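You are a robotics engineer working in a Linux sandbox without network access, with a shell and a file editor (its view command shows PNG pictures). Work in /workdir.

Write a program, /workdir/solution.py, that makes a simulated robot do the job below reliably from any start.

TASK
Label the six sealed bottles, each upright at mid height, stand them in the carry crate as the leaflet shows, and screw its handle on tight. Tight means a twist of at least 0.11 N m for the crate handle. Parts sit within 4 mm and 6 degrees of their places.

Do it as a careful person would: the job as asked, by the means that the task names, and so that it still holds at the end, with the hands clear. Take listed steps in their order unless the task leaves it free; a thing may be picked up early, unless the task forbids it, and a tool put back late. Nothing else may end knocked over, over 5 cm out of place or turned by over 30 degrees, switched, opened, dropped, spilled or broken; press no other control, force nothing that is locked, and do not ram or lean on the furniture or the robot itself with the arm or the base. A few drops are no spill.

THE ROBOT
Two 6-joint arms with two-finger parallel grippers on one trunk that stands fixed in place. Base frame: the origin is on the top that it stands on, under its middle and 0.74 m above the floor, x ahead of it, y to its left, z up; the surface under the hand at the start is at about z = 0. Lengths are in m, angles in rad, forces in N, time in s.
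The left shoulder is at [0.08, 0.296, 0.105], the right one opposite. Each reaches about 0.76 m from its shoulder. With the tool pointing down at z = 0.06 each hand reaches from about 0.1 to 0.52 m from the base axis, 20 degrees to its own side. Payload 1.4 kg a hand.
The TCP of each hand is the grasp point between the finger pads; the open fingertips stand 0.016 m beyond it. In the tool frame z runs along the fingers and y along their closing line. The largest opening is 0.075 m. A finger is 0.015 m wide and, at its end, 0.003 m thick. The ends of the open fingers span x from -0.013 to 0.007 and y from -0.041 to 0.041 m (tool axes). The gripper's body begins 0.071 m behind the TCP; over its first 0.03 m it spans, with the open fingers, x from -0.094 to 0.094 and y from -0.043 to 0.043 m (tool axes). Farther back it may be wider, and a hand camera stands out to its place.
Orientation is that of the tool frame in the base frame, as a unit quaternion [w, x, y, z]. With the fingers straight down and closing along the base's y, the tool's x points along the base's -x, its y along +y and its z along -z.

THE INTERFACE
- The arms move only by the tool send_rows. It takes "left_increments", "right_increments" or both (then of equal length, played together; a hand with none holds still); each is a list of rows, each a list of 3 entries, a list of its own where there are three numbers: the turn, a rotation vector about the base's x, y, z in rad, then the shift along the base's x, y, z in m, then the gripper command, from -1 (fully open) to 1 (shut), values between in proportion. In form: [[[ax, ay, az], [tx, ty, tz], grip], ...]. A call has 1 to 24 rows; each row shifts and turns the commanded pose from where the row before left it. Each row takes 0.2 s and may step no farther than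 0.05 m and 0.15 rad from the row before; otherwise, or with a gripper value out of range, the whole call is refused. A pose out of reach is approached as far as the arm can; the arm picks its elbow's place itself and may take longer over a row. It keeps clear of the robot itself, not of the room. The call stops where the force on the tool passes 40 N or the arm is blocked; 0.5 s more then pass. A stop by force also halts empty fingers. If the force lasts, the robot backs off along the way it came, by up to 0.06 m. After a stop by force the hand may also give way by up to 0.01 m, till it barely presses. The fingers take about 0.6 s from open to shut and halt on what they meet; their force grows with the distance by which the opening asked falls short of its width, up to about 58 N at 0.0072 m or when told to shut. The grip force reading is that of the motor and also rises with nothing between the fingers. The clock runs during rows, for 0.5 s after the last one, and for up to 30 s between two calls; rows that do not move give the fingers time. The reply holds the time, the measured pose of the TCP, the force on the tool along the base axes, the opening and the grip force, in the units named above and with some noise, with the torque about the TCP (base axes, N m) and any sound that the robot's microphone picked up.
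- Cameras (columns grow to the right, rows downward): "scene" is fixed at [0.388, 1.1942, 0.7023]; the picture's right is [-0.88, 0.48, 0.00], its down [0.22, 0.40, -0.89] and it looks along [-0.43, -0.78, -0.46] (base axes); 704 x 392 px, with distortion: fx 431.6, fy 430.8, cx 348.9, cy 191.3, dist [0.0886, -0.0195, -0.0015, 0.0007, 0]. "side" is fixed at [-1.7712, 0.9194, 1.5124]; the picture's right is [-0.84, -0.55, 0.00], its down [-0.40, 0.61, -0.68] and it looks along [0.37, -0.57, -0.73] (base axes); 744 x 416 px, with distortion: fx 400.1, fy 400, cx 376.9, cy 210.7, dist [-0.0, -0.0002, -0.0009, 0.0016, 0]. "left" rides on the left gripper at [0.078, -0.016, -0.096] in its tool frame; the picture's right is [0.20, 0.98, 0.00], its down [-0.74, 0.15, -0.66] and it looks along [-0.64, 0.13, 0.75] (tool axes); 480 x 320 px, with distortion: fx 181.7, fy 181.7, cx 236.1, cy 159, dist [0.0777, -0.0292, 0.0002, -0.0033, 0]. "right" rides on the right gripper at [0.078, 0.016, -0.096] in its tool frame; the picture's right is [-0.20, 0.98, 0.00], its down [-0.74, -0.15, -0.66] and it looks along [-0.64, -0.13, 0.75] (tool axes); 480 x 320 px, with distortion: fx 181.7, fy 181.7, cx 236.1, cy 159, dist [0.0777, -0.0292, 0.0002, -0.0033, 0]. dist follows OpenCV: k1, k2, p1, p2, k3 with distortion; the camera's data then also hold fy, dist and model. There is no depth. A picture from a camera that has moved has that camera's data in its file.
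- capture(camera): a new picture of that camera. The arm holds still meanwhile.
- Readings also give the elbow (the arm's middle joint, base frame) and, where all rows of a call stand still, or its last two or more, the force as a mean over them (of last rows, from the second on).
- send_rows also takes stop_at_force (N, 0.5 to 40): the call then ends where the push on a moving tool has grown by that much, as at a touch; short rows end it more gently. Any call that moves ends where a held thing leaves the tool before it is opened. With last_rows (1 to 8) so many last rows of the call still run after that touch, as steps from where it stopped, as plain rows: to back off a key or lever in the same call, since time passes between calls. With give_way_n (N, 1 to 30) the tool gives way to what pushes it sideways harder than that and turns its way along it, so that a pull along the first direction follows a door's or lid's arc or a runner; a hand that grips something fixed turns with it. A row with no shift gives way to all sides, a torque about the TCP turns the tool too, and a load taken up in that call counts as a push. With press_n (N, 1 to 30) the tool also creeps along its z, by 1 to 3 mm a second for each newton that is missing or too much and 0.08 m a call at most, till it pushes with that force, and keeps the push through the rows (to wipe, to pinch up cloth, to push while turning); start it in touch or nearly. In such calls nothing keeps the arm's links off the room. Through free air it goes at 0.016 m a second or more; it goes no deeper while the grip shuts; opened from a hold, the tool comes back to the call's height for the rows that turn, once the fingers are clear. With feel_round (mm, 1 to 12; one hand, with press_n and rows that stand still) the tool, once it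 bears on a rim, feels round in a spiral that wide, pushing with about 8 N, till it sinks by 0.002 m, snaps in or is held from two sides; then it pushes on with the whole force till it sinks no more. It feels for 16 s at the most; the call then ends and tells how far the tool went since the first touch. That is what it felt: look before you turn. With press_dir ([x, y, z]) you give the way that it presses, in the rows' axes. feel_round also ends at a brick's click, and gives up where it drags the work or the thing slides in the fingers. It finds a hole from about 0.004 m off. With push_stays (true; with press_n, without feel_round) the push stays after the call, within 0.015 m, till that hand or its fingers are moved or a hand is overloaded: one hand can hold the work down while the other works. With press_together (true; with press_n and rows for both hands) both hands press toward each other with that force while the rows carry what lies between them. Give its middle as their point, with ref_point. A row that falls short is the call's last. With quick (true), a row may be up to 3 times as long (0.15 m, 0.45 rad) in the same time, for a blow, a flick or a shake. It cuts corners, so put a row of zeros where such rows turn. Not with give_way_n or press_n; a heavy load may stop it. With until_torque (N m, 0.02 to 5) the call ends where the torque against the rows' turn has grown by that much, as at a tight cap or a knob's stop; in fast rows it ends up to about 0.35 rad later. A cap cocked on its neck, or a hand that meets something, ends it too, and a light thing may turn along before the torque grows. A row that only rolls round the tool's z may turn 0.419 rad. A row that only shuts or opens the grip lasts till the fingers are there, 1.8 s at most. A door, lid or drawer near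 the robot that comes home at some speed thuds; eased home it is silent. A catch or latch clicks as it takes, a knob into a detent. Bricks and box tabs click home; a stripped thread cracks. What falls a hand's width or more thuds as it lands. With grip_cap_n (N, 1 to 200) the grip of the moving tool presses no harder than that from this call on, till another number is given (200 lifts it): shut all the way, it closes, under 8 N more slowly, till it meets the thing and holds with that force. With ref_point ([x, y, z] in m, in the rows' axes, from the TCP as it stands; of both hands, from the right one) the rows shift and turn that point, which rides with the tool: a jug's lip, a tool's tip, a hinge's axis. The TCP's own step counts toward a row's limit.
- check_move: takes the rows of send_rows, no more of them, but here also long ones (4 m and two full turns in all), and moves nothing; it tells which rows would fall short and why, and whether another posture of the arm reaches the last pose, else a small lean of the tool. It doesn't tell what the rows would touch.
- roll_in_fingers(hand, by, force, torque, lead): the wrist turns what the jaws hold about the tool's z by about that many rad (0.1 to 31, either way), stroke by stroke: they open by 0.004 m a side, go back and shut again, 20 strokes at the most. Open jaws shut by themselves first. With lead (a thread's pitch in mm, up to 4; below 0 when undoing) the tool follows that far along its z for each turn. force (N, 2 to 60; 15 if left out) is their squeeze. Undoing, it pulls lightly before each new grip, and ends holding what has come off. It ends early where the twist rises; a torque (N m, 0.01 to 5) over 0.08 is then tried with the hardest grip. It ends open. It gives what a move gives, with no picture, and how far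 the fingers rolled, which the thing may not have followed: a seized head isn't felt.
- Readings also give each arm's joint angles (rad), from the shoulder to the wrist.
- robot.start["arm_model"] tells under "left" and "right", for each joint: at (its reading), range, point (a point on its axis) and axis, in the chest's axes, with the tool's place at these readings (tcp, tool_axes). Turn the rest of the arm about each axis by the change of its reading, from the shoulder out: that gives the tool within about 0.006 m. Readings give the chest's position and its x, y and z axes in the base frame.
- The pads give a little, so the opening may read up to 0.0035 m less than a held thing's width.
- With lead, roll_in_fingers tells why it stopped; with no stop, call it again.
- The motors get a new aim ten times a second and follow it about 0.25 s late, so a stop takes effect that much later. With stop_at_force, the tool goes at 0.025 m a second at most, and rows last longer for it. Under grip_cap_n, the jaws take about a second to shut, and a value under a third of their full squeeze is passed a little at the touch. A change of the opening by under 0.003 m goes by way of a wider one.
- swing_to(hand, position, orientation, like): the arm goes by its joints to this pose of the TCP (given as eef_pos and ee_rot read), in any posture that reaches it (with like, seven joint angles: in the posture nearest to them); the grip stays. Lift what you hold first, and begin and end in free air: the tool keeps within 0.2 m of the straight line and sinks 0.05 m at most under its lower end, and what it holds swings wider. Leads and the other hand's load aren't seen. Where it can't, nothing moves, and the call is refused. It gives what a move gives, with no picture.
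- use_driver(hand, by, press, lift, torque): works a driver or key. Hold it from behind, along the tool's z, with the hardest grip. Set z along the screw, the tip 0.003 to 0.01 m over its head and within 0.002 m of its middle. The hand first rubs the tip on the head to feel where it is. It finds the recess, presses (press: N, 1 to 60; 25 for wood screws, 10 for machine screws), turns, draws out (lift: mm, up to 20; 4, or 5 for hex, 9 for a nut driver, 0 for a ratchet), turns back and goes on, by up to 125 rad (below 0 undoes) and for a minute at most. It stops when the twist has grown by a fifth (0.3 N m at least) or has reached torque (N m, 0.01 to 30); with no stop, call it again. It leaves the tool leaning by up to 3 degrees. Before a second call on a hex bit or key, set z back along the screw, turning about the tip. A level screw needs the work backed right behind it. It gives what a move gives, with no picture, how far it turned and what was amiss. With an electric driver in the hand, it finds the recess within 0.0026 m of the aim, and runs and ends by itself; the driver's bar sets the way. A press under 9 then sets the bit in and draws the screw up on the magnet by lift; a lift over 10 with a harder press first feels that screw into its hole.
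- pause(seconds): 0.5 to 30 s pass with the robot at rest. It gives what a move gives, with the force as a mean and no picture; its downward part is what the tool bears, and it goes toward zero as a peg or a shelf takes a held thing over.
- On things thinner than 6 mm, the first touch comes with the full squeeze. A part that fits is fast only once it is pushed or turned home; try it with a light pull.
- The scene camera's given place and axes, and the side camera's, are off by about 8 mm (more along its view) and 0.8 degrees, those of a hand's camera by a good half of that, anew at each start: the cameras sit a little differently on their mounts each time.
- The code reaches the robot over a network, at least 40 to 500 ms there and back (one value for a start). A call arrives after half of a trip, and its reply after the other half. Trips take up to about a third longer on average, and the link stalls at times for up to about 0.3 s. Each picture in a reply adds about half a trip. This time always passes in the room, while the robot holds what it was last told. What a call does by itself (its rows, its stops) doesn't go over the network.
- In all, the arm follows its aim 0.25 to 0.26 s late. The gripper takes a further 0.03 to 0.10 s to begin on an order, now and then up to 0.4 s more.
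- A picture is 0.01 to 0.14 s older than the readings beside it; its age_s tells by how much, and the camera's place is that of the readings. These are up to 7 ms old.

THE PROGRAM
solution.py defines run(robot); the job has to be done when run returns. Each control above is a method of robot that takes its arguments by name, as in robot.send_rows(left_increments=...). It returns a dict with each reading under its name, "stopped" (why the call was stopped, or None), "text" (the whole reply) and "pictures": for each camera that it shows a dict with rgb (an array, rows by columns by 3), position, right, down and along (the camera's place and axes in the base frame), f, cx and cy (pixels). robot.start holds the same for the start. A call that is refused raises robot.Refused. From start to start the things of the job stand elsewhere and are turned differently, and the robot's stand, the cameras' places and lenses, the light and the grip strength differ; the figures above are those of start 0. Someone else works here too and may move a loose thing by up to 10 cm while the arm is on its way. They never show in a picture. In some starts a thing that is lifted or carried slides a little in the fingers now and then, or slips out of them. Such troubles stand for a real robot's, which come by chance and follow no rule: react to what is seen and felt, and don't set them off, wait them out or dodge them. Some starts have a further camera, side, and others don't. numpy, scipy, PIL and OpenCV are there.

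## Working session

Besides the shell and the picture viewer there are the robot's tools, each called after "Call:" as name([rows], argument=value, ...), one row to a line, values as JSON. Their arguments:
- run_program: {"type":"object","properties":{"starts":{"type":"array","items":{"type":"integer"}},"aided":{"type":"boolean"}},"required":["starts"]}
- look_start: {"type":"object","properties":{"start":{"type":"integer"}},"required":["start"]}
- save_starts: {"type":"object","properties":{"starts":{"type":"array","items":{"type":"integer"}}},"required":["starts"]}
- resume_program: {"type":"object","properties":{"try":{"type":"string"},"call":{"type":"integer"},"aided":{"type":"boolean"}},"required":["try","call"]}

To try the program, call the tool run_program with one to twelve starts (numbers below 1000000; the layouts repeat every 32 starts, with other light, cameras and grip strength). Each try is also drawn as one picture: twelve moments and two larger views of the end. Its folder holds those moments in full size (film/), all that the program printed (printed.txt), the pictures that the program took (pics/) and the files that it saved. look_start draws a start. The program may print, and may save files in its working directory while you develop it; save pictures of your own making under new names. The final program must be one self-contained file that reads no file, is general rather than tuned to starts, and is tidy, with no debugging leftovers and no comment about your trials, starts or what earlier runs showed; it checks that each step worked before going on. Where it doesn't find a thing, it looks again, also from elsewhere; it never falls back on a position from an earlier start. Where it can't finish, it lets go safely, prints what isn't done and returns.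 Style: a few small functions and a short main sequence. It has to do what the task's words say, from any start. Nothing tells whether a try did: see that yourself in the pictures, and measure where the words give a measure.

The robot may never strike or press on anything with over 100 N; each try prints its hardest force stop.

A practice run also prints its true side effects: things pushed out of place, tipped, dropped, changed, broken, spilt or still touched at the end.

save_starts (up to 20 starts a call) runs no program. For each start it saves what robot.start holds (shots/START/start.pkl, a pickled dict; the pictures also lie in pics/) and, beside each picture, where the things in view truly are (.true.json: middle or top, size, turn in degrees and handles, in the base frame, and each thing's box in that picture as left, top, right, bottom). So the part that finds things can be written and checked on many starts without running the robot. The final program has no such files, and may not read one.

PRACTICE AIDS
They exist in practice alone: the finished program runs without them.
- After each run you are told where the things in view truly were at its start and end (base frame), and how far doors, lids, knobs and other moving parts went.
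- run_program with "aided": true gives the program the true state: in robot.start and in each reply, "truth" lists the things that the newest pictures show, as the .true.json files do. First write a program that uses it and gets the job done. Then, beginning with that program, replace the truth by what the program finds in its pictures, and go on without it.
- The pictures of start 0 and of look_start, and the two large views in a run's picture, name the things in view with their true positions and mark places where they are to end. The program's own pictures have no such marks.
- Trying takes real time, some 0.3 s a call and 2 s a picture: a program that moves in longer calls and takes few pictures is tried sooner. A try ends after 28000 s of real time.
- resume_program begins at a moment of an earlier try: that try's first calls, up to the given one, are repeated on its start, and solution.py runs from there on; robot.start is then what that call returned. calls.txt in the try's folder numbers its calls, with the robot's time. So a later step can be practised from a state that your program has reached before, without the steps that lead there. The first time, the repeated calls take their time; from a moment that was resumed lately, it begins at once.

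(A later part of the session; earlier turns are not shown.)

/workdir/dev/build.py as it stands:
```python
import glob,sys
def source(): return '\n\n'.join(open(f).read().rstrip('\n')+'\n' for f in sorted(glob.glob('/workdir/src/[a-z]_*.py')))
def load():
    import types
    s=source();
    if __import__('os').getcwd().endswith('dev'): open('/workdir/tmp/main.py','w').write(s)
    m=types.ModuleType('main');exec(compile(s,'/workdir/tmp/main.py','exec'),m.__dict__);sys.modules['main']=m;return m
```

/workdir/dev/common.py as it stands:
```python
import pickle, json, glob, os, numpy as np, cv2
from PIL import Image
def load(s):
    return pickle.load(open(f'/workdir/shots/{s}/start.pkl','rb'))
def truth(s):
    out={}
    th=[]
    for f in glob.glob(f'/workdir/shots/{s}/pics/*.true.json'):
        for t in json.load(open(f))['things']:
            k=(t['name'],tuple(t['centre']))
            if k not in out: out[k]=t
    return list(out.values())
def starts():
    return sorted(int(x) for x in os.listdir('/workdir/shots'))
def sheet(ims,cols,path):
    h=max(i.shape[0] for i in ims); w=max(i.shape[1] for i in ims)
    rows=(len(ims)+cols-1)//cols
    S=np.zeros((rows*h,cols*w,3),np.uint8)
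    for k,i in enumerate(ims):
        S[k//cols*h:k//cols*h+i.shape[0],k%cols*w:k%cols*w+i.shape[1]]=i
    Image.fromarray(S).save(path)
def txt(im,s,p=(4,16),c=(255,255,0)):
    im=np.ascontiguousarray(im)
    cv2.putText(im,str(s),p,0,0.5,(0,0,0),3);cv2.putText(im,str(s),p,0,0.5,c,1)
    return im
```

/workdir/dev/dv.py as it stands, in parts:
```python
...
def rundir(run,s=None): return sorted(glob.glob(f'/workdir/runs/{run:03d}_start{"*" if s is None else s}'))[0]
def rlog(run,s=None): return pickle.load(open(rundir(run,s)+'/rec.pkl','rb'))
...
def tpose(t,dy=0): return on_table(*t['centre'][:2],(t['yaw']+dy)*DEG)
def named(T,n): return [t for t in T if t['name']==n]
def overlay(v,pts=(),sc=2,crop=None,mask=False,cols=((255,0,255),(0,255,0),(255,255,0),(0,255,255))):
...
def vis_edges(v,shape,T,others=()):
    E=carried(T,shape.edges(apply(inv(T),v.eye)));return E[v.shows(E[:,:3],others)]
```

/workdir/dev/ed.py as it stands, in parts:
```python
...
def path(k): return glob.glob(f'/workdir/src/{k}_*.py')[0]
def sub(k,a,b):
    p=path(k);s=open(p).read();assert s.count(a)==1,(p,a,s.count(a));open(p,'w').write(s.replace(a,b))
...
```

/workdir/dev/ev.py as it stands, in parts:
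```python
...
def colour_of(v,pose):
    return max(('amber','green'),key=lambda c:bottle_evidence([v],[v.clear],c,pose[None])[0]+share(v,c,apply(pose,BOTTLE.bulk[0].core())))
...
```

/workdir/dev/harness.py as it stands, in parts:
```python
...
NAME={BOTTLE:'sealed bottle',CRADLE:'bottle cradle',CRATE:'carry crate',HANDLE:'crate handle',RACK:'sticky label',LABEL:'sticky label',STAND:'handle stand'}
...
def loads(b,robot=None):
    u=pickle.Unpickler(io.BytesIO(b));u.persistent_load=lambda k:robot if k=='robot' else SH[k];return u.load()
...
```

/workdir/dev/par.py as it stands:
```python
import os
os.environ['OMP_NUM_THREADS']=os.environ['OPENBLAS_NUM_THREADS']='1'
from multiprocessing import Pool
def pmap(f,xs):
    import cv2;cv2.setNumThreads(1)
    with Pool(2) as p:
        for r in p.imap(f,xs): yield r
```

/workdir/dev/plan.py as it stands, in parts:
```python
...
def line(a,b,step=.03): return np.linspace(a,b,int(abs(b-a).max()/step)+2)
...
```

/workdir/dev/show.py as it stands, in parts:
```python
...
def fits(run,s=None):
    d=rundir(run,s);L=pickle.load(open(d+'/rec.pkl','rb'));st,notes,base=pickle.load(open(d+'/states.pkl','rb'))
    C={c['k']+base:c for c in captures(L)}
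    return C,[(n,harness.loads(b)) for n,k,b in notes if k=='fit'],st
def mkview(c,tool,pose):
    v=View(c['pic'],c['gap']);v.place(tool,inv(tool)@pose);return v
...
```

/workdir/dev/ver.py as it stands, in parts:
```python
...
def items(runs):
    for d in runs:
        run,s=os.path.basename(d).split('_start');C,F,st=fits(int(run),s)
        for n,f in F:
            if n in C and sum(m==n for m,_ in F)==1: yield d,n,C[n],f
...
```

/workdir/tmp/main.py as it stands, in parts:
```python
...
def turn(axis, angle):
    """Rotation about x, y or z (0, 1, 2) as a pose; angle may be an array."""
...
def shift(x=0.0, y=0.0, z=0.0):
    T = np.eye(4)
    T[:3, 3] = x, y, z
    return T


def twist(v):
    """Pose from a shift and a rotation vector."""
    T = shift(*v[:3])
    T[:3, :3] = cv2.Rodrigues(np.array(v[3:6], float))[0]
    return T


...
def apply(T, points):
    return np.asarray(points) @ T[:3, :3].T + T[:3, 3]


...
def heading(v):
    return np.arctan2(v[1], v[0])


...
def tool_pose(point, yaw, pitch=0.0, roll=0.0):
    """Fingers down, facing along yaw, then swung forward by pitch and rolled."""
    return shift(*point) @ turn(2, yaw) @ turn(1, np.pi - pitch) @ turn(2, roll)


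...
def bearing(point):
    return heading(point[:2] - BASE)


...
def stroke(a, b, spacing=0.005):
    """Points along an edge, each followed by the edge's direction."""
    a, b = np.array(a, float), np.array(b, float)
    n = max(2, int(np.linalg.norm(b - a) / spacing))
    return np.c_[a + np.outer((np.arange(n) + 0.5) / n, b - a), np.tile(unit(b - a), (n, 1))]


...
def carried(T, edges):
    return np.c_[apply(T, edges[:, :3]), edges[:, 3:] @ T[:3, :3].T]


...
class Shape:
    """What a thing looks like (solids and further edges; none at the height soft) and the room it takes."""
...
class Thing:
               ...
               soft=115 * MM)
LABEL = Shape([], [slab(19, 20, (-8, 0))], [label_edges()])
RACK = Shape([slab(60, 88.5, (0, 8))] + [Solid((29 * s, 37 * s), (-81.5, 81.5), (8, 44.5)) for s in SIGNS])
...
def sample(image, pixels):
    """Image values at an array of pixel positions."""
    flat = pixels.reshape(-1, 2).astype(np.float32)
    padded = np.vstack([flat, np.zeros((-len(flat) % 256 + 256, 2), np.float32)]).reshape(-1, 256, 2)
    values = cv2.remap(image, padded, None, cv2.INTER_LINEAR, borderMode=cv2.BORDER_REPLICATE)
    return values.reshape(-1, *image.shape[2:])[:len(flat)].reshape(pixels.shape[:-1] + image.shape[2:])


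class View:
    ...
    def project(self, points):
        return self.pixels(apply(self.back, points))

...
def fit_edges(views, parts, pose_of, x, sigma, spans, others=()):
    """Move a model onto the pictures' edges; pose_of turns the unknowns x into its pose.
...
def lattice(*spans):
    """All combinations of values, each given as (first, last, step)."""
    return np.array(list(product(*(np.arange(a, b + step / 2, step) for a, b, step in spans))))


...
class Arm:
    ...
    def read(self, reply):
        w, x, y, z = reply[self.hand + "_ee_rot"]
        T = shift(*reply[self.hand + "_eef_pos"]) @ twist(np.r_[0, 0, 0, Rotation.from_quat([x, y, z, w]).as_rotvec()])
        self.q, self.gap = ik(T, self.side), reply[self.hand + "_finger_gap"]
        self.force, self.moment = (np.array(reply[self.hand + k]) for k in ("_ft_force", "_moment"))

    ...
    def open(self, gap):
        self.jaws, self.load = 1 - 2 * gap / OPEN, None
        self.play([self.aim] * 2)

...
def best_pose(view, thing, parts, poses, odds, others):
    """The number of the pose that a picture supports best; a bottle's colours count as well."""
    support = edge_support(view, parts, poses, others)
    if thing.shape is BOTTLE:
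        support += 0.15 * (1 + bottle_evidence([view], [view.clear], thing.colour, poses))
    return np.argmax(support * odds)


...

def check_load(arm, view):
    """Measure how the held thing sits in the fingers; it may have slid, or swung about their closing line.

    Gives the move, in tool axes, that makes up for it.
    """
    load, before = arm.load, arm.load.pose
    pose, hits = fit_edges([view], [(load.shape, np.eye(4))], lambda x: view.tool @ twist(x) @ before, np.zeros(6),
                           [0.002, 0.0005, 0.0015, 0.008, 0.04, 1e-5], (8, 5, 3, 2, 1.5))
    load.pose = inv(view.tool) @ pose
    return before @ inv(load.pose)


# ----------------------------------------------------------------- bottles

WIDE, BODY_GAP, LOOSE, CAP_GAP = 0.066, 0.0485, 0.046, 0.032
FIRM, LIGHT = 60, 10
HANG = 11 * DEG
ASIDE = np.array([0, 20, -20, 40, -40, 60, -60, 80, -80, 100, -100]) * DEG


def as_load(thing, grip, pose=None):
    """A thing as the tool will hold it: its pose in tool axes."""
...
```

```bash
cd /workdir/dev; cat > pk.py <<'E'
"""pk.py run starts: pecks of the handle against the truth"""
from dv import *
import sys,re
run=int(sys.argv[1])
for s in sys.argv[2:]:
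    L=rlog(run,s);txt=open(rundir(run,s)+'/log.txt').read()
    out=[]
    for k,d in re.findall(r'^   (\d+) PRINT \[[^\]]*\] 0\.0\d+ (0\.\d+)$',txt,re.M):
        k=int(k);d=float(d)
        j=k-1 if d>.011 else k
        T=L[j][2]['truth'];h=named(T,'crate handle')[0];c=named(T,'carry crate')[0]
        out.append('%s%d,%d/z%d/t%d'%('*' if .015<d<.0215 else '-' if d>.015 else ' ',*(1000*(np.array(h['centre'])-c['centre'])[:2]).round(),1000*h['centre'][2]-78,h['tilt']))
    print(s,' '.join(out))
    print(h)
    for k,(n,kw,r) in enumerate(L):
        if 'text' in r and re.search('crack|thud|click',r['text']): print(k,re.findall('.*(?:crack|thud|click).*',r['text']))
E
python pk.py 37 100011 100010 200003 200002 | cut -c1-900
```

```text
100011 *-2,0/z55/t1  -7,5/z62/t0  -3,-3/z62/t1  -5,2/z62/t1  -8,2/z62/t1  -4,1/z62/t0  -6,-2/z62/t1 --7,7/z55/t1  -8,5/z62/t1  -3,-3/z62/t0  -4,-4/z62/t1 --9,8/z54/t1  -3,-5/z62/t0 *0,1/z56/t1  -7,0/z62/t2  -3,6/z62/t1  -9,4/z62/t2 *0,0/z53/t0  -5,-4/z62/t2 --10,7/z54/t0  0,-6/z62/t2  -5,9/z62/t2  -3,-8/z62/t2 --8,9/z53/t1  -3,-8/z62/t1  -3,8/z62/t2 --10,6/z56/t1  2,-5/z62/t1  -4,-8/z62/t2  2,4/z62/t1  2,1/z62/t2  -4,0/z62/t0  -5,4/z62/t0  -3,-3/z62/t0  -3,2/z62/t0  -5,1/z62/t1 *1,0/z54/t1
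{'name': 'crate handle', 'centre': [0.361, 0.283, 0.132], 'size': [0.058, 0.016, 0.156], 'yaw': -2.0, 'tilt': 1, 'foot_top_z': [0.054, 0.21]}
100010  -5,-3/z62/t2  -9,-2/z62/t1 *-2,-2/z57/t1  -7,0/z62/t1  -8,-3/z62/t1  -3,-3/z62/t1  -5,-3/z62/t1  -10,0/z62/t1 --11,-2/z53/t0  -1,-3/z62/t1  -2,-4/z62/t1 --12,-1/z52/t1  0,-4/z62/t1  -5,3/z62/t0  -8,-4/z62/t1  -9,3/z62/t1 --11,-3/z53/t1  -3,1/z62/t0  -4,-5/z62/t1 --15,-2/z52/t1  1,-3/z62/t0 --13,2/z52/t1  2,-6/z62/t0 --17,0/z53/t1  2,-5/z62/t0 --11,4/z52/t2 --15,-3/z53/t1 *0,0/z52/t0  2,-8/z62/t3  -4,4/z62/t2  -1,3/z62/t2
{'name': 'crate handle', 'centre': [0.413, 0.342, 0.14], 'size': [0.058, 0.016, 0.156], 'yaw': -83.0, 'tilt': 2, 'foot_top_z': [0.062, 0.218]}
200003  -5,-4/z62/t1  -8,-5/z62/t1  -2,-2/z62/t1  -8,-1/z62/t1  -5,-7/z62/t1  -5,0/z62/t1  -2,-4/z62/t1 --10,-4/z52/t0 --6,-8/z52/t0 *0,0/z52/t0  -1,-4/z62/t1 --12,-7/z53/t0  1,-2/z62/t1  -9,-1/z62/t1  -4,-7/z62/t1 --11,-2/z51/t1 --6,-10/z53/t0  -5,0/z62/t1  -1,-6/z62/t1 --10,-11/z53/t1 *0,1/z53/t1 --14,-6/z53/t0  2,-3/z62/t1 --13,-8/z53/t0  2,0/z62/t1 --13,-2/z53/t0 --6,-11/z51/t0 *0,1/z54/t1  2,-4/z62/t2 --11,0/z53/t0  -5,3/z62/t1
{'name': 'crate handle', 'centre': [0.4, 0.394, 0.14], 'size': [0.058, 0.016, 0.156], 'yaw': -75.0, 'tilt': 1, 'foot_top_z': [0.062, 0.218]}
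200002 *0,0/z52/t0
{'name': 'crate handle', 'centre': [0.424, 0.43, 0.13], 'size': [0.058, 0.016, 0.156], 'yaw': -73.0, 'tilt': 0, 'foot_top_z': [0.052, 0.208]}
```

```bash
cd /workdir/dev; cat ov.py; cat dv.py | head -60; cat ev.py
```

```text
"""ov.py run s:call ... : fitted edges (red) over the picture; SC scale, CR crop"""
from show import *
ims=[];sc=float(os.environ.get('SC',1.3));cr=eval(os.environ.get('CR','None'))
for a in sys.argv[2:]:
    s,call=a.split(':');call=int(call);C,F,st=fits(int(sys.argv[1]),s);f=[x for n,x in F if n==call]
    if f:
        shape,pose,move,parts,others,tool,cam=f[0];v=mkview(C[call],tool,cam);O=[harness.Thing(s,p) for s,p in others];parts=parts or [(shape,np.eye(4))]
        E=[carried(move@pose,model_edges(v,parts,move@pose,O))[::2]]
        if os.environ.get('LD'): E=[carried(others[-1][1],model_edges(v,[(others[-1][0],np.eye(4))],others[-1][1],[]))]
        im=overlay(v,E,sc,cr,cols=((255,0,0),))
    else: im=overlay(View(C[call]['pic'],.07),[],sc,cr)
    ims.append(txt(im,a))
sheet(ims,int(os.environ.get('N',2)),'/workdir/tmp/a.png')
import build;M=build.load()
from main import *
import pickle,glob,os,time
from common import sheet,txt
np.set_printoptions(precision=2,suppress=True,linewidth=170)
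def rundir(run,s=None): return sorted(glob.glob(f'/workdir/runs/{run:03d}_start{"*" if s is None else s}'))[0]
def rlog(run,s=None): return pickle.load(open(rundir(run,s)+'/rec.pkl','rb'))
def captures(L):
    out=[];last=L[0][2]
    for k,(n,kw,r) in enumerate(L):
        if n=='capture': out.append(dict(k=k,pic=r['pictures'][kw['camera']],gap=last['left_finger_gap'],truth=r.get('truth') or [],r=last))
        else: last=r
    return out
def alltruth(C): return list({(t['name'],tuple(np.round(t['centre'],2))):t for c in C for t in c['truth']}.values())
SV={int(d.split('start')[1]):d for d in sorted(glob.glob('/workdir/runs/031_*')+glob.glob('/workdir/runs/036_*'))}
def sviews(s,fresh=False):
    C=captures(pickle.load(open(SV[s]+'/rec.pkl','rb')))[:len(OUTLOOKS)];V=[View(c['pic'],c['gap']) for c in C];f=f'/workdir/tmp/cal3_{s}.pkl'
    if fresh or not os.path.exists(f):
        off,mount=calibrate(V);pickle.dump((off,mount,[v.tool for v in V]),open(f,'wb'))
    off,mount,own=pickle.load(open(f,'rb'))
    for v,o in zip(V,own): v.place(o,mount)
    return V,alltruth(C),off,mount
def tpose(t,dy=0): return on_table(*t['centre'][:2],(t['yaw']+dy)*DEG)
def named(T,n): return [t for t in T if t['name']==n]
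def overlay(v,pts=(),sc=2,crop=None,mask=False,cols=((255,0,255),(0,255,0),(255,255,0),(0,255,255))):
    im=v.rgb.copy()
    if mask: im[v.clear<.5]//=2
    im=cv2.resize(im,None,fx=sc,fy=sc,interpolation=cv2.INTER_CUBIC)
    for k,P in enumerate(pts):
        if len(P)==0: continue
        for u in (v.project(P[:,:3]) if P.shape[1]>2 else P): cv2.circle(im,tuple((((u+.5)*sc-.5)*8).round().astype(int).tolist()),7,cols[k%len(cols)],-1,16,3)
    im=im[::-1,::-1]
    if crop: im=im[int(crop[1]*sc):int(crop[3]*sc),int(crop[0]*sc):int(crop[2]*sc)]
    return np.ascontiguousarray(im)
def vis_edges(v,shape,T,others=()):
    E=carried(T,shape.edges(apply(inv(T),v.eye)));return E[v.shows(E[:,:3],others)]
"""ev.py runs: refit all close views; error against the truth by reach"""
from ver import *
def colour_of(v,pose):
    return max(('amber','green'),key=lambda c:bottle_evidence([v],[v.clear],c,pose[None])[0]+share(v,c,apply(pose,BOTTLE.bulk[0].core())))
def one(d):
    out=[]
    for _,n,c,(shape,pose,move,parts,others,tool,cam) in items([d]):
        if shape is RACK or (shape is not BOTTLE and not os.environ.get('ALL')): continue
        v=mkview(c,tool,cam);O=[Thing(s,p) for s,p in others];th=Thing(shape,pose,colour_of(v,move@pose) if shape is BOTTLE else None)
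        m,h=fit_thing([v],th,O,parts);T=named(c['truth'],NAME[shape])
        if not T: continue
        t=min(T,key=lambda t:np.linalg.norm(t['centre']-th.middle));R=turn(2,-bearing(th.middle))[:3,:3]
        top=[0,0,.149] if shape is BOTTLE and th.upright else shape.middle
        tc=np.array(t['centre'])+([0,0,.0705] if shape is BOTTLE and th.upright else 0)
        out.append((NAME[shape].split()[-1]+('' if pose[2,2]>.7 else 'L'),os.path.basename(d)[:3]+':'+d.split('start')[1],n,reach(tool[:3,3]),np.arccos(-tool[2,2])/DEG,h,1000*R@(apply(m@pose,top)-tc),1000*R@(apply(move@pose,top)-tc),R@step_between(np.eye(4),m)[1]/DEG))
    return out
if __name__=='__main__':
    R=sum(pmap(one,sum((sorted(glob.glob(f'/workdir/runs/{r}_*')) for r in sys.argv[1:]),[])),[]);pickle.dump(R,open('../tmp/ev.pkl','wb'))
    np.set_printoptions(precision=1)
    for nm in sorted({r[0] for r in R}):
        for lo,hi in((0,.2),(.2,.3),(.3,.38),(.38,.45),(.45,.7)):
            X=[r for r in R if r[0]==nm and lo<=r[3]<hi]
            if X: E=np.array([r[6] for r in X]);print(nm,lo,len(X),'err',E.mean(0),E.std(0),'rot',np.mean([r[8] for r in X],0),'hits',np.percentile([100*r[5] for r in X],[0,10,50]))
    for r in sorted(R,key=lambda r:r[5])[:10]: print(r[0],r[1],r[2],'r%.2f p%.0f h%.2f'%r[3:6],r[6],r[7])
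    print()
    for r in sorted(R,key=lambda r:-np.linalg.norm(r[6]-r[7]))[:10]: print(r[0],r[1],r[2],'r%.2f p%.0f h%.2f'%r[3:6],r[6],r[7])
```

```bash
cd /workdir/dev; cat show.py | head -30; cat ver.py | head -20; ls -d ../runs/03[2-7]*; grep -n "lay_in_cradle" -A1 ../runs/033*/log.txt | grep fit | head -5
```

```text
"""show.py run start call... : overlay of fitted edges (magenta=prior, green=fit)"""
import harness,sys,build
build.load=lambda:harness.M
from dv import *
def fits(run,s=None):
    d=rundir(run,s);L=pickle.load(open(d+'/rec.pkl','rb'));st,notes,base=pickle.load(open(d+'/states.pkl','rb'))
    C={c['k']+base:c for c in captures(L)}
    return C,[(n,harness.loads(b)) for n,k,b in notes if k=='fit'],st
def mkview(c,tool,pose):
    v=View(c['pic'],c['gap']);v.place(tool,inv(tool)@pose);return v
if __name__=='__main__':
    run=int(sys.argv[1]);C,F,st=fits(run,None if sys.argv[2]=='-' else sys.argv[2]);ims=[]
    sc=float(os.environ.get('SC',1.6))
    for call in map(int,sys.argv[3:]):
        f=[x for n,x in F if n==call]
        if f:
            shape,pose,move,parts,others,tool,cam=f[0];v=mkview(C[call],tool,cam);O=[harness.Thing(s,p) for s,p in others];parts=parts or [(shape,np.eye(4))]
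            im=overlay(v,[carried(P,model_edges(v,parts,P,O)) for P in (pose,move@pose)][0 if os.environ.get('PR') else 1:],sc,cols=((255,0,255),(0,255,0))[0 if os.environ.get('PR') else 1:])
        else:
            im=C[call]['pic']['rgb'];im=cv2.resize(im,(int(480*sc),int(320*sc)))[::-1,::-1]
        ims.append(txt(im,call))
    sheet(ims,2 if len(ims)>1 else 1,'/workdir/tmp/a.png')
"""ver.py: hits and tint of close fits, at the right place and with the thing displaced"""
from par import *
from show import *
from harness import NAME
def items(runs):
    for d in runs:
        run,s=os.path.basename(d).split('_start');C,F,st=fits(int(run),s)
        for n,f in F:
            if n in C and sum(m==n for m,_ in F)==1: yield d,n,C[n],f
def measure(v,shape,pose,parts,O):
    th=Thing(shape,pose);move,hits=fit_thing.__wrapped__([v],th,O,parts) if hasattr(fit_thing,'__wrapped__') else fit_thing([v],th,O,parts)
    return move,hits,tint_of(v,th,parts,move,O)
def tint_of(v,th,parts,move,O): return 1-share(v,'table',apply(move@th.pose,th.shape.solids[0].core()),O)
def one(d):
    out=[];rng=np.random.default_rng(0);seen=set()
    for _,n,c,(shape,pose,move,parts,others,tool,cam) in items([d]):
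        if n in seen or sum(1 for x in [0]): pass
        v=mkview(c,tool,cam);O=[Thing(s,p) for s,p in others]
        m,h,t=measure(v,shape,pose,parts,O);bad=[]
        for k in range(4):
../runs/032_start34
../runs/033_start34
../runs/034_start34
../runs/035_start34
../runs/036_start100002
../runs/036_start100003
../runs/036_start100007
../runs/036_start200004
../runs/036_start200005
../runs/036_start200006
../runs/037_start100009
../runs/037_start100010
../runs/037_start100011
../runs/037_start200002
../runs/037_start200003
../runs/037_start200007
7-   52 fit cradle views 1 move [-1.6  0.4  0.3] rot [-0.   0.   0.1] hits 0.54 err [-0.5  2.7] z 18.0 tilt 0 yaw -90.1/-90.0
40-   106 fit cradle views 1 move [1.6 2.3 0.1] rot [-0.   0.   0.7] hits 0.52 err [0.1 3. ] z 18.0 tilt 0 yaw -89.4/-89.0
73-   160 fit cradle views 1 move [0.2 0.8 0.3] rot [-0.  -0.   0.2] hits 0.61 err [-0.8  2.7] z 18.0 tilt 0 yaw -89.2/-89.0
106-   215 fit cradle views 1 move [0.7 0.8 0.3] rot [-0.  -0.   0.7] hits 0.55 err [-1.1  3.6] z 18.0 tilt 0 yaw -88.4/-89.0
139-   270 fit cradle views 1 move [ 2.5 -0.7  0.2] rot [-0.   0.  -0.6] hits 0.54 err [-0.6  2.9] z 18.0 tilt 0 yaw -89.0/-88.0
```

```bash
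cd /workdir/dev; cat > ld.py <<'E'
"""ld.py: collect pictures taken with a load -> tmp/loads.pkl"""
from ver import *
out=[]
for d in sorted(glob.glob('/workdir/runs/03[3-9]_*')+glob.glob('/workdir/runs/04*')):
    try: it=list(items([d]))
    except Exception as e: print(d,e);continue
    L=pickle.load(open(d+'/rec.pkl','rb'))
    for _,n,c,(shape,pose,move,parts,others,tool,cam) in it:
        if shape in(CRATE,CRADLE) and c['gap']<.036 and c['gap']>.025:
            ls=[p for s,p in others if s is BOTTLE and np.linalg.norm(apply(p,[0,0,.149])-tool[:3,3])<.03]
            B=named(c['truth'],'sealed bottle')
            b=min(B,key=lambda t:np.linalg.norm(t['centre']-tool[:3,3]+[0,0,.07])) if B else None
            out.append(dict(id=os.path.basename(d)[:3]+':'+d.split('start')[1][-3:]+':%d'%n,c={k:c[k] for k in('pic','gap')},tool=tool,cam=cam,load=inv(tool)@ls[0] if ls else None,b=b,kind='crate' if shape is CRATE else 'cradle',others=[(NAME[s],p) for s,p in others]))
pickle.dump(out,open('../tmp/loads.pkl','wb'));print(len(out),sum(o['load'] is not None for o in out),sum(o['kind']=='cradle' for o in out))
E
python ld.py; python - <<'E'
import sys;sys.path.insert(0,'/workdir/dev')
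import os;os.chdir('/workdir/dev')
from show import *
X=pickle.load(open('../tmp/loads.pkl','rb'))
sel=[x for x in X if x['kind']=='cradle'][:2]+[x for x in X if x['id'] in('037:003:50','037:003:736','037:009:504')]+[x for x in X if x['id'].startswith('037:011')][:1]
ims=[]
for x in sel:
    v=mkview(x['c'],x['tool'],x['cam']);print(x['id'],x['load'] is not None)
    ims.append(txt(overlay(v,[] if x['load'] is None else [vis_edges(v,BOTTLE,x['tool']@x['load'])[::2]],1.2),x['id']))
sheet(ims,2,'/workdir/tmp/a.png')
E
```

```text
/workdir/runs/035_start34 [Errno 2] No such file or directory: '/workdir/runs/035_start34/rec.pkl'
123 123 5
033:34:52 True
033:34:106 True
037:009:504 True
037:003:50 True
037:003:736 True
037:011:52 True
```

View /workdir/tmp/a.png

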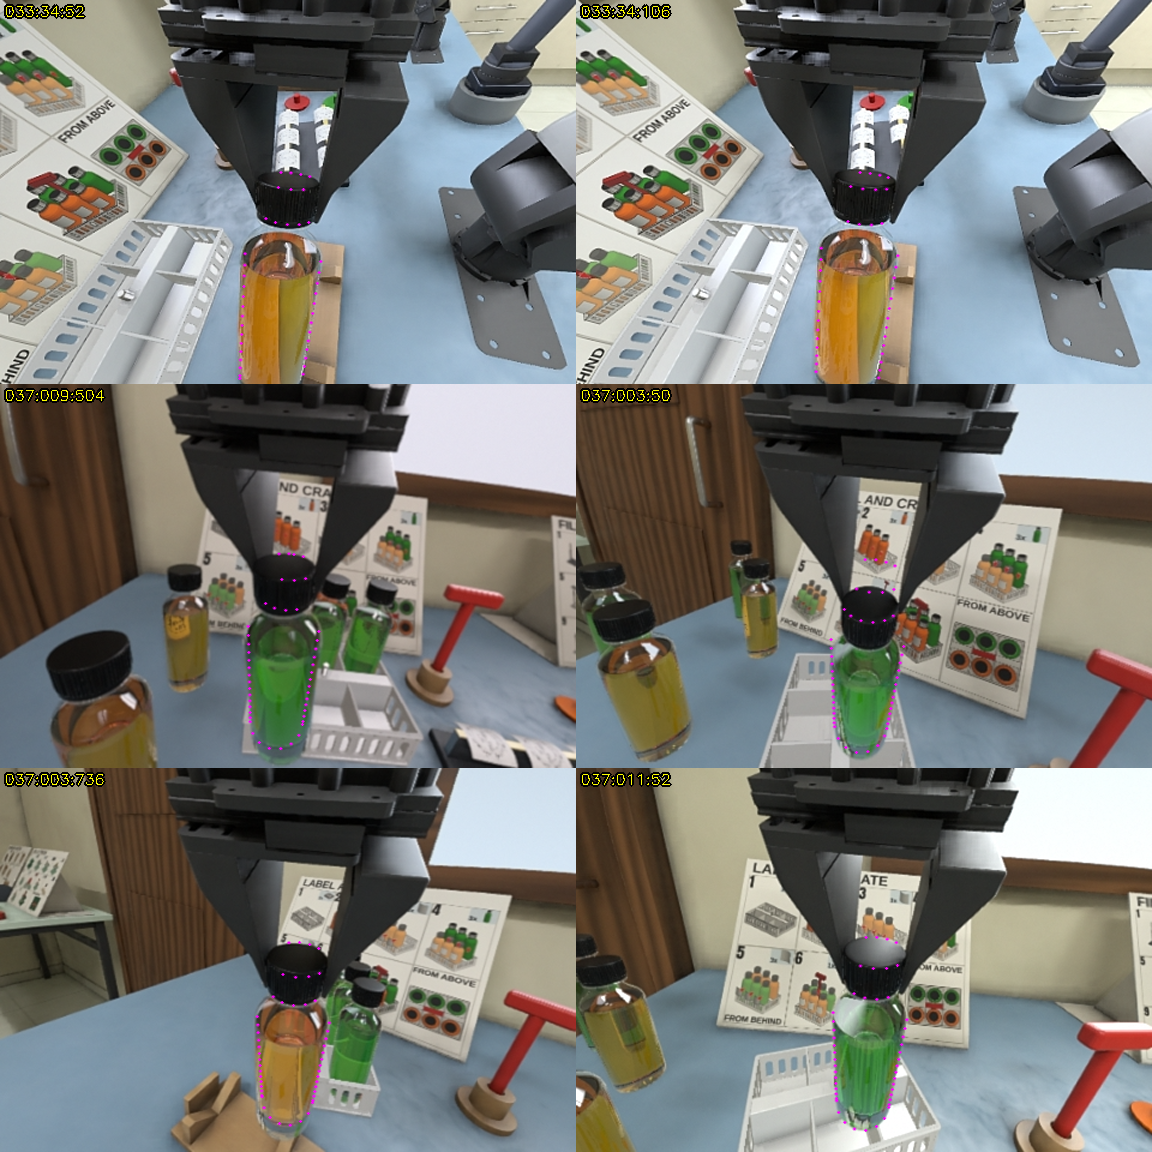

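```bash
cd /workdir/dev; cat > /tmp/p1.py <<'E'
from ver import *
X=pickle.load(open('../tmp/loads.pkl','rb'))
tiles=[]
def unroll(v,T):
    e=apply(inv(T),v.eye);a0=heading(e)
    a,z=np.meshgrid(a0+np.linspace(-1.3,1.3,80),np.arange(40,-20,-.5)*MM)
    P=np.dstack([.0236*np.cos(a),.0236*np.sin(a),z]);im=sample(v.rgb,v.project(apply(T,P))).copy()
    im[sample(v.clear,v.project(apply(T,P)))<.5]=0
    for zz in(0,10,20): im[80-2*zz,:6]=(255,0,0)
    return txt(im,'%d'%(np.arctan2(e[2],np.hypot(*e[:2])-.024)/DEG))
for x in X[5::3]:
    v=mkview(x['c'],x['tool'],x['cam']);tiles.append(unroll(v,x['tool']@x['load']))
tiles=tiles[:39]
n0=len(tiles)
for _,n,c,(shape,pose,move,parts,others,tool,cam) in items(sorted(glob.glob('/workdir/runs/037_*'))):
    if shape is BOTTLE and pose[2,2]>.7 and n%2==0 and len(tiles)<78: tiles.append(unroll(mkview(c,tool,cam),move@pose))
print(n0,len(tiles));sheet(tiles,13,'/workdir/tmp/a.png')
E
PYTHONPATH=$PYTHONPATH:. python /tmp/p1.py
```

```text
39 76
```

View /workdir/tmp/a.png

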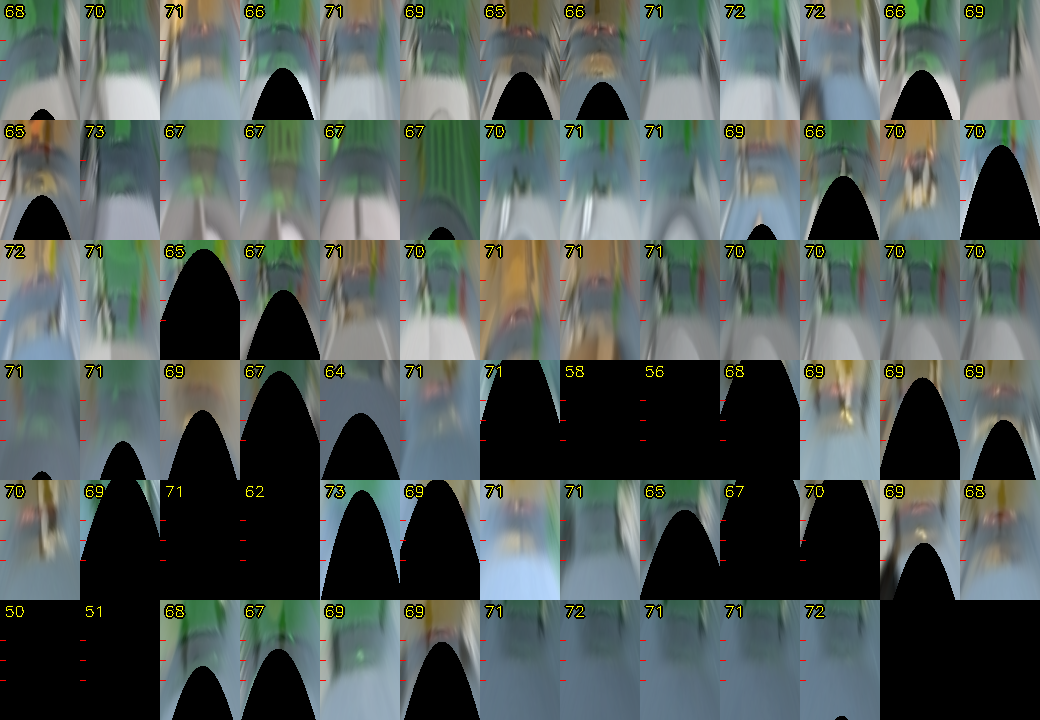

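```bash
cd /workdir/dev; cat ed.py; cat > /tmp/e1.py <<'E'
from ed import *
s=open(path('f')).read()
i=s.index('def check_load')
s=s[:i]+'''def check_load(arm, view):
    """Measure how the held thing sits in the fingers; it may have slid, or swung about their closing line.

    Gives the move, in tool axes, that makes up for it.
    """
    load, before = arm.load, arm.load.pose
    shape, start = load.shape, np.zeros(6)
    if shape is BOTTLE:
        facing_eye = turn(2, heading(apply(inv(view.tool @ before), view.eye)))
        shape = Shape(shape.solids, shape.bulk, [carried(facing_eye, LIQUID_EDGE)], shape.soft)
    parts = [(shape, np.eye(4))]
    if shape is not LABEL:
        slips = lattice((-14, 14, 2), (-4, 24, 2), (-15, 15, 1.5))
        moves = np.insert(slips, [1, 2, 3], 0, 1) * [MM, 0, MM, 0, DEG, 0]
        poses = view.tool @ np.array([twist(move) for move in moves]) @ before
        start = moves[best_pose(view, load.thing, parts, poses, 1 - ((slips / [45, 75, 40]) ** 2).sum(1), [])]
    pose, hits = fit_edges([view], parts, lambda x: view.tool @ twist(start + x) @ before, np.zeros(6),
                           [0.002, 0.0005, 0.0015, 0.008, 0.025, 1e-5], (8, 5, 3, 2, 1.5)[2 * (shape is not LABEL):])
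    load.pose = inv(view.tool) @ pose
    return before @ inv(load.pose)
'''
open(path('f'),'w').write(s)
sub('b','LABEL = Shape(','LIQUID_EDGE = stroke([0.0237, -0.009, 0.025], [0.0237, 0.009, 0.025], 0.0013)\nLABEL = Shape(')
E
PYTHONPATH=. python /tmp/e1.py; cat > evl.py <<'E'
"""evl.py: check_load on the stored pictures with a load"""
from ev import *
X=pickle.load(open('../tmp/loads.pkl','rb'))
def nominal(x):
    th=np.arctan2(-x['load'][0,2],-x['load'][2,2])/DEG
    p=30 if x['kind']=='cradle' else min((15,19,24),key=lambda p:abs(p-th)*(1 if p>15 else .4))
    return p,inv(tool_pose([0,0,CAP_HEIGHT],0,p*DEG))
def one(k):
    x=X[k];v=mkview(x['c'],x['tool'],x['cam']);p,P=nominal(x)
    th=Thing(BOTTLE,np.eye(4),colour_of(v,x['tool']@x['load']));arm=Plan(load=Plan(thing=th,shape=BOTTLE,pose=P))
    t=time.time();check_load.__wrapped__(arm,v);t=time.time()-t
    R=turn(2,-bearing(x['tool'][:3,3]))[:3,:3]
    def e(P): T=x['tool']@P;return np.r_[1000*R@(apply(T,[0,0,.0785])-x['b']['centre']),np.arccos(T[2,2])/DEG-x['b']['tilt']]
    D=arm.load.pose@inv(P)
    return x['id'],p,np.r_[1000*D[[0,2],3],np.arctan2(D[0,2],D[2,2])/DEG],e(P),e(x['load']),e(arm.load.pose),t
if __name__=='__main__':
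    R=pmap(one,list(range(len(X))));np.set_printoptions(precision=1)
    for j,nm in((3,'prior'),(4,'old'),(5,'new')): E=np.array([r[j] for r in R]);print(nm,np.median(E,0),E.std(0),1.48*np.median(abs(E-np.median(E,0)),0))
    print('t',np.mean([r[-1] for r in R]))
    for r in sorted(R,key=lambda r:-np.linalg.norm(r[2]))[:14]: print(*r[:-1])
    print()
    for r in sorted(R,key=lambda r:-np.linalg.norm(r[5]))[:6]: print(*r[:-1])
E
python evl.py
```

```text
import glob
def path(k): return glob.glob(f'/workdir/src/{k}_*.py')[0]
def sub(k,a,b):
    p=path(k);s=open(p).read();assert s.count(a)==1,(p,a,s.count(a));open(p,'w').write(s.replace(a,b))
def cut(k,a,b,new):
    p=path(k);s=open(p).read();i=s.index(a);j=s.index(b,i+1) if b else len(s);open(p,'w').write(s[:i]+new+s[j:])
prior [ 3.4  0.  -1.2 -0. ] [4.2 2.8 3.1 1.3] [3.8 2.5 1.7 0.8]
old nan nan nan
new nan nan nan
t nan
numpy/_core/fromnumeric.py:3860: RuntimeWarning: Mean of empty slice.
  return _methods._mean(a, axis=axis, dtype=dtype,
numpy/_core/_methods.py:144: RuntimeWarning: invalid value encountered in scalar divide
  ret = ret.dtype.type(ret / rcount)
numpy/_core/_methods.py:222: RuntimeWarning: Degrees of freedom <= 0 for slice
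  ret = _var(a, axis=axis, dtype=dtype, out=out, ddof=ddof,
numpy/_core/_methods.py:180: RuntimeWarning: invalid value encountered in divide
  arrmean = um.true_divide(arrmean, div, out=arrmean,
numpy/_core/_methods.py:214: RuntimeWarning: invalid value encountered in scalar divide
  ret = ret.dtype.type(ret / rcount)
```

```bash
cd /workdir/dev; sed -i 's/R=pmap(one,list(range(len(X))))/R=list(pmap(one,list(range(len(X)))))/' evl.py; python evl.py
```

```text
prior [ 3.4  0.  -1.2 -0. ] [4.2 2.8 3.1 1.3] [3.8 2.5 1.7 0.8]
old [ 2.8  0.4 -0.3 -0.1] [3.4 2.6 2.8 1.1] [2.6 2.  1.2 0.8]
new [ 3.4  0.6 -0.2  0.1] [3.1 2.6 1.9 1.2] [2.3 2.3 1.5 1.2]
t 0.4876774229654452
037:003:50 15 [ 9.5 16.2  0. ] [ 2.1 -0.9 18.1  0.1] [-1.5 -0.5 16.7 -1.7] [ 1.3 -0.6 -0.7  0.1]
037:009:525 19 [ 8.9 -4.9  0. ] [20.8  2.6  3.8  2.8] [16.3  3.4  0.7  1.6] [10.7  2.6  2.8  2.8]
037:009:548 19 [ 8.1 -4.6  1. ] [22.1  3.5  4.7  3.4] [15.7  4.   0.6  1.3] [11.7  3.4  3.4  2.3]
037:009:504 19 [ 7.9 -4.7  0.2] [17.2  3.7  1.7 -0. ] [15.   4.2  0.3 -0.5] [ 7.8  2.4  2.2 -0. ]
033:34:215 30 [ 4.6 -4.9 -2. ] [ 0.2 -2.8 -6.3  1.3] [ 0.2 -2.8 -6.3  1.3] [ 0.5 -0.6 -2.5 -0.7]
033:34:52 30 [ 4.4 -4.  -2.6] [-0.3 -3.3 -4.7  0.5] [-0.3 -3.3 -4.7  0.5] [ 0.1 -1.9 -2.2 -2.2]
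037:011:126 15 [ 4.5 -4.4 -0.2] [ 4.8 -1.4  0.1 -0.8] [ 2.5 -0.3 -0.1 -1.6] [-0.9 -0.7  2.  -0.6]
033:34:106 30 [ 3.1 -4.9 -2.2] [-0.1 -0.8 -5.1  0.5] [-0.1 -0.8 -5.1  0.5] [ 0.3 -0.5 -1.5 -1.6]
033:34:270 30 [ 1.9 -4.9 -2.7] [ 0.2 -0.5 -6.   0.6] [ 0.2 -0.5 -6.   0.6] [ 0.  -1.8 -2.6 -2. ]
037:002:52 19 [ 4.7  3.5 -0.3] [6.7 2.  5.3 0.7] [ 2.5  0.6  1.2 -0.3] [ 5.   1.  -0.1  1. ]
036:002:50 19 [ 2.4 -4.5  2.9] [ 5.3 -2.3 -3.2 -0.8] [ 4.9 -0.5 -1.6 -0.1] [-1.7 -3.9  0.3  2. ]
036:005:174 24 [-3.9  4.1 -1.1] [ 1.8  0.1 -1.2  0. ] [ 4.   3.3 -1.7  0.4] [ 5.7  5.4 -3.3  0.4]
036:007:232 24 [-1.6  5.1 -1.5] [ 7.7 -7.   5.4 -0.4] [10.  -7.7  3.  -0.3] [13.1 -7.4  1.5  0.1]
037:002:139 19 [4.3 3.  1.6] [6.  7.  6.1 1.1] [ 2.2  3.3  1.1 -0.2] [ 3.1  4.2  0.8 -0.1]

036:007:289 15 [-1.3  2.8  1.5] [13.5 -8.7  2.7  4.6] [10.6 -8.1  1.4  1.7] [14.  -8.4  0.4  3. ]
036:007:232 24 [-1.6  5.1 -1.5] [ 7.7 -7.   5.4 -0.4] [10.  -7.7  3.  -0.3] [13.1 -7.4  1.5  0.1]
036:006:172 15 [-2.3  2.2  0. ] [10.4  8.1 -2.  -0.4] [11.3  7.6 -2.1  0.4] [13.   6.9 -3.3 -0.5]
036:006:51 15 [ 0.3  0.8 -0.2] [12.   6.8 -2.3 -0.3] [10.8  7.1 -1.8  0.3] [12.3  7.2 -3.1 -0. ]
036:007:345 19 [-0.1 -0.1 -2.8] [ 7.2 -7.7  3.4  0.6] [ 9.8 -8.   2.5  1.7] [10.7 -7.8  3.8  3.4]
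036:006:71 15 [2.1 1.4 1.5] [13.1 10.5 -0.3  2.1] [ 9.3  8.2 -2.3  0.2] [10.4  8.7 -2.5  1. ]
```

```bash
cd /workdir/dev; cat > /tmp/p2.py <<'E'
from show import *
np.set_printoptions(precision=3)
L=rlog(37,100009);C,F,st=fits(37,100009);ims=[]
for k in (453,496,622,504):
    r=L[k-1][2];pic=L[k][2]['pictures']['left']
    print(k,np.array(r['left_joint angles']),r['left_ft_force'],r['left_moment'],'age',pic.get('age_s'),'dt',L[k][2].get('clock'),r['clock'])
    shape,pose,move,parts,others,tool,cam=[x for n,x in F if n==k][0];v=mkview(C[k],tool,cam)
    print('   q view',v.q)
    E=[]
    for t in C[k]['truth']:
        if t['name']=='sealed bottle' and t['tilt']<3: E.append(vis_edges(v,BOTTLE,shift(*(np.array(t['centre'])-[0,0,.0785]))))
        if t['name']=='carry crate': E.append(vis_edges(v,CRATE,tpose(t)))
        if t['name']=='crate handle': E.append(vis_edges(v,HANDLE,tpose(t)@shift(z=.01)))
    ims.append(txt(overlay(v,[np.vstack(E)[::2]],1.2),k))
sheet(ims,2,'/workdir/tmp/a.png')
E
PYTHONPATH=$PYTHONPATH:. python /tmp/p2.py
```

```text
453 [-0.464  0.703  0.     0.592  1.365  1.443 -0.445] [-4.2, -3.0, -3.3] [0.01, -0.02, 0.04] age 0.03 dt None 931.2
   q view [-0.466  0.713  0.574  1.379  1.444 -0.446]
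496 [-0.466  0.648  0.     0.693  1.337  1.375 -0.677] [-1.4, -0.7, -1.3] [0.06, -0.03, 0.01] age 0.026 dt None 1006.1
   q view [-0.467  0.656  0.679  1.344  1.377 -0.678]
622 [-0.45   0.726  0.     0.494  1.391  1.546 -0.178] [-6.0, -3.2, -3.3] [0.04, -0.05, 0.02] age 0.042 dt None 1255.7
   q view [-0.452  0.743  0.473  1.401  1.546 -0.178]
504 [ 0.227 -0.255  0.     1.744  1.098  1.536 -0.017] [1.6, -0.1, 0.5] [0.02, 0.05, -0.05] age 0.043 dt None 1023.2
   q view [ 0.224 -0.252  1.742  1.099  1.534 -0.02 ]
```

View /workdir/tmp/a.png

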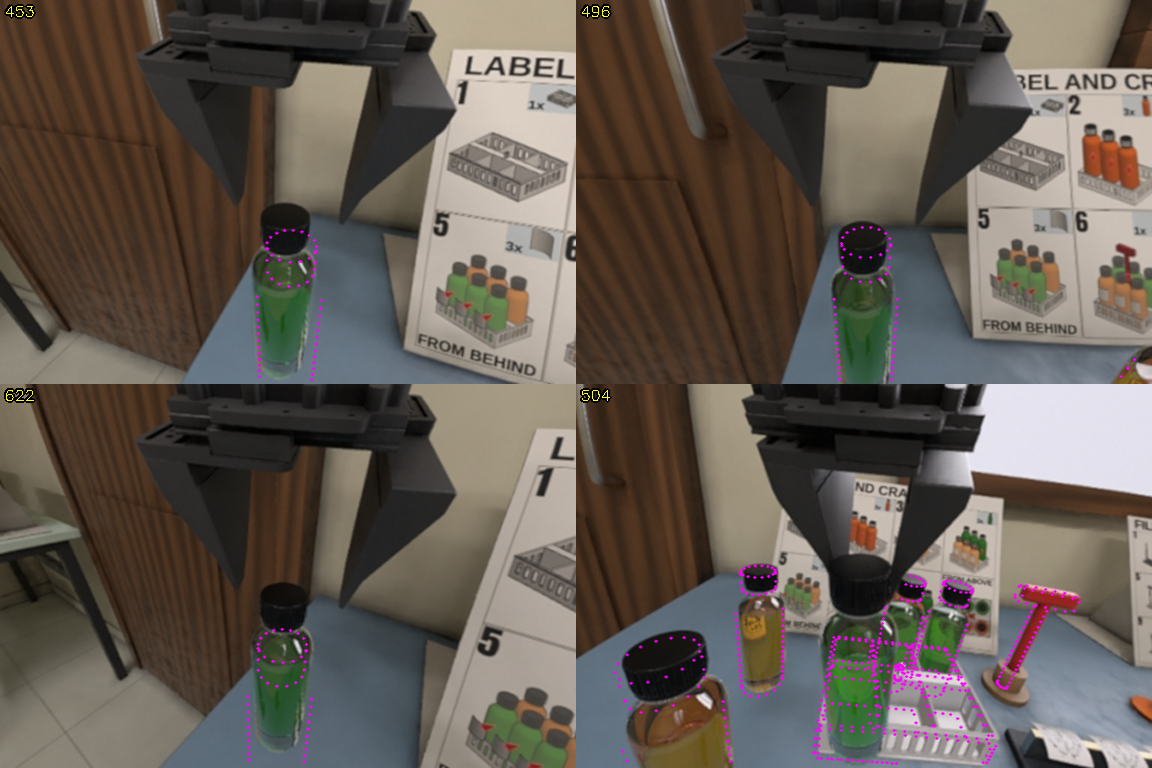

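```bash
cd /workdir/dev; cat > /tmp/p3.py <<'E'
from ev import *
np.set_printoptions(precision=2)
for d in sorted(glob.glob('/workdir/runs/03[67]_*')):
    L=pickle.load(open(d+'/rec.pkl','rb'))
    for _,n,c,(shape,pose,move,parts,others,tool,cam) in items([d]):
        q=np.array(L[n-1][2]['left_joint angles'])[[0,1,3,4,5,6]]
        if q[2]<.85 and shape is not RACK:
            T=named(c['truth'],NAME[shape]);th=Thing(shape,move@pose)
            t=min(T,key=lambda t:np.linalg.norm(t['centre']-th.middle));R=turn(2,-bearing(th.middle))[:3,:3]
            v=mkview(c,tool,cam);r=L[n-1][2]
            dv=1000*R@(fk(v.q)[:3,3]-r['left_eef_pos']);dq=1000*R@(fk(q)[:3,3]-r['left_eef_pos'])
            print(os.path.basename(d)[:3]+':'+d[-3:],n,NAME[shape][-6:],q,'e',(1000*R@(th.middle-t['centre'])).round(),'F',(R@r['left_ft_force']).round(),'view-read',dv.round(),'fk-read',dq.round())
E
PYTHONPATH=$PYTHONPATH:. python /tmp/p3.py | cut -c1-170
```

```text
036:002 44 bottle [-0.98  0.69  0.62  1.43  1.46 -0.34] e [ 2. -2. -0.] F [-7. -0. -4.] view-read [ 1. -1. -0.] fk-read [ 0. -0. -0.]
036:002 61 bottle [-1.24  0.62  0.72  1.36  1.5  -0.2 ] e [ 2. -1.  1.] F [-5. -0. -4.] view-read [-0. -1.  0.] fk-read [-0. -0.  0.]
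036:002 173 bottle [-0.88  0.75  0.64  1.07  1.26 -0.37] e [ 8. -5.  1.] F [-7. -2. -4.] view-read [ 1. -2.  1.] fk-read [ 0. -0.  0.]
036:003 44 bottle [-0.81  0.7   0.61  1.42  1.78  0.39] e [ 0.  2. -2.] F [-2.  0. -0.] view-read [-0.  1.  1.] fk-read [ 0. -0. -0.]
036:004 67 bottle [-1.1   0.62  0.7   1.4   1.56  0.04] e [ 2.  1. -0.] F [-5. -1. -5.] view-read [-1. -0.  0.] fk-read [-0.  0. -0.]
036:006 121 bottle [-0.44  0.74  0.58  1.4   1.38 -0.38] e [19. -8. -0.] F [-6.  1. -2.] view-read [ 1. -1.  4.] fk-read [-0. -0. -0.]
037:009 453 bottle [-0.46  0.7   0.59  1.36  1.44 -0.45] e [29.  1. -0.] F [-5. -1. -3.] view-read [-1.  0. -1.] fk-read [-0. -1. -0.]
037:009 496 bottle [-0.47  0.65  0.69  1.34  1.38 -0.68] e [ 8. -0. -1.] F [-2. -0. -1.] view-read [ 1.  0. -1.] fk-read [-0. -1. -0.]
037:009 622 bottle [-0.45  0.73  0.49  1.39  1.55 -0.18] e [31.  3. -1.] F [-7. -0. -3.] view-read [ 1.  1. -2.] fk-read [-0. -0.  1.]
037:009 665 bottle [-0.47  0.71  0.55  1.37  1.45 -0.45] e [18.  0. -1.] F [-3. -1. -3.] view-read [-0.  1. -2.] fk-read [0. 0. 0.]
037:010 344 bottle [-0.74  0.7   0.73  0.93  1.6   0.01] e [ 5. -1.  1.] F [-6. -0. -3.] view-read [-0. -0. -0.] fk-read [-0. -0. -0.]
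037:010 432 bottle [-0.46  0.63  0.7   1.37  1.85  0.71] e [ 1. -1. -1.] F [-7.  0. -4.] view-read [ 0. -2. -0.] fk-read [-0.  0.  0.]
037:011 93 bottle [-0.73  0.69  0.63  1.32  1.42 -0.26] e [ 3. -0. -1.] F [-2.  0. -1.] view-read [-1.  1.  0.] fk-read [0. 0. 0.]
037:002 44 bottle [-0.98  0.68  0.64  1.42  1.46 -0.35] e [ 3.  0. -1.] F [-1.  1. -1.] view-read [1. 1. 0.] fk-read [ 0. -0.  1.]
037:002 78 bottle [-1.26  0.71  0.54  1.47  1.38 -0.47] e [2. 2. 1.] F [-7. -0. -3.] view-read [1. 1. 1.] fk-read [-0. -1. -1.]
037:002 155 bottle [-0.9   0.7   0.72  1.01  1.26 -0.37] e [ 5. -2.  0.] F [-6. -1. -4.] view-read [0. 1. 0.] fk-read [-0.  0.  0.]
037:003 110 bottle [-0.81  0.65  0.68  1.4   1.81  0.45] e [ 3. -2. -1.] F [-3.  1. -1.] view-read [-2. -0.  0.] fk-read [ 0.  0. -0.]
037:003 248 bottle [-0.8   0.67  0.62  1.41  1.82  0.47] e [ 2. -3. -1.] F [-7.  1. -5.] view-read [-1. -1.  1.] fk-read [-0.  0.  1.]
037:003 383 bottle [-0.79  0.67  0.63  1.42  1.82  0.47] e [ 3. -2. -1.] F [-5.  0. -3.] view-read [-1. -1.  0.] fk-read [-0. -0.  0.]
037:003 639 bottle [-0.54  0.57  0.84  1.18  1.62 -0.  ] e [ 3. -3. -2.] F [-7.  2. -4.] view-read [-1. -1.  1.] fk-read [ 0. -0.  0.]
```

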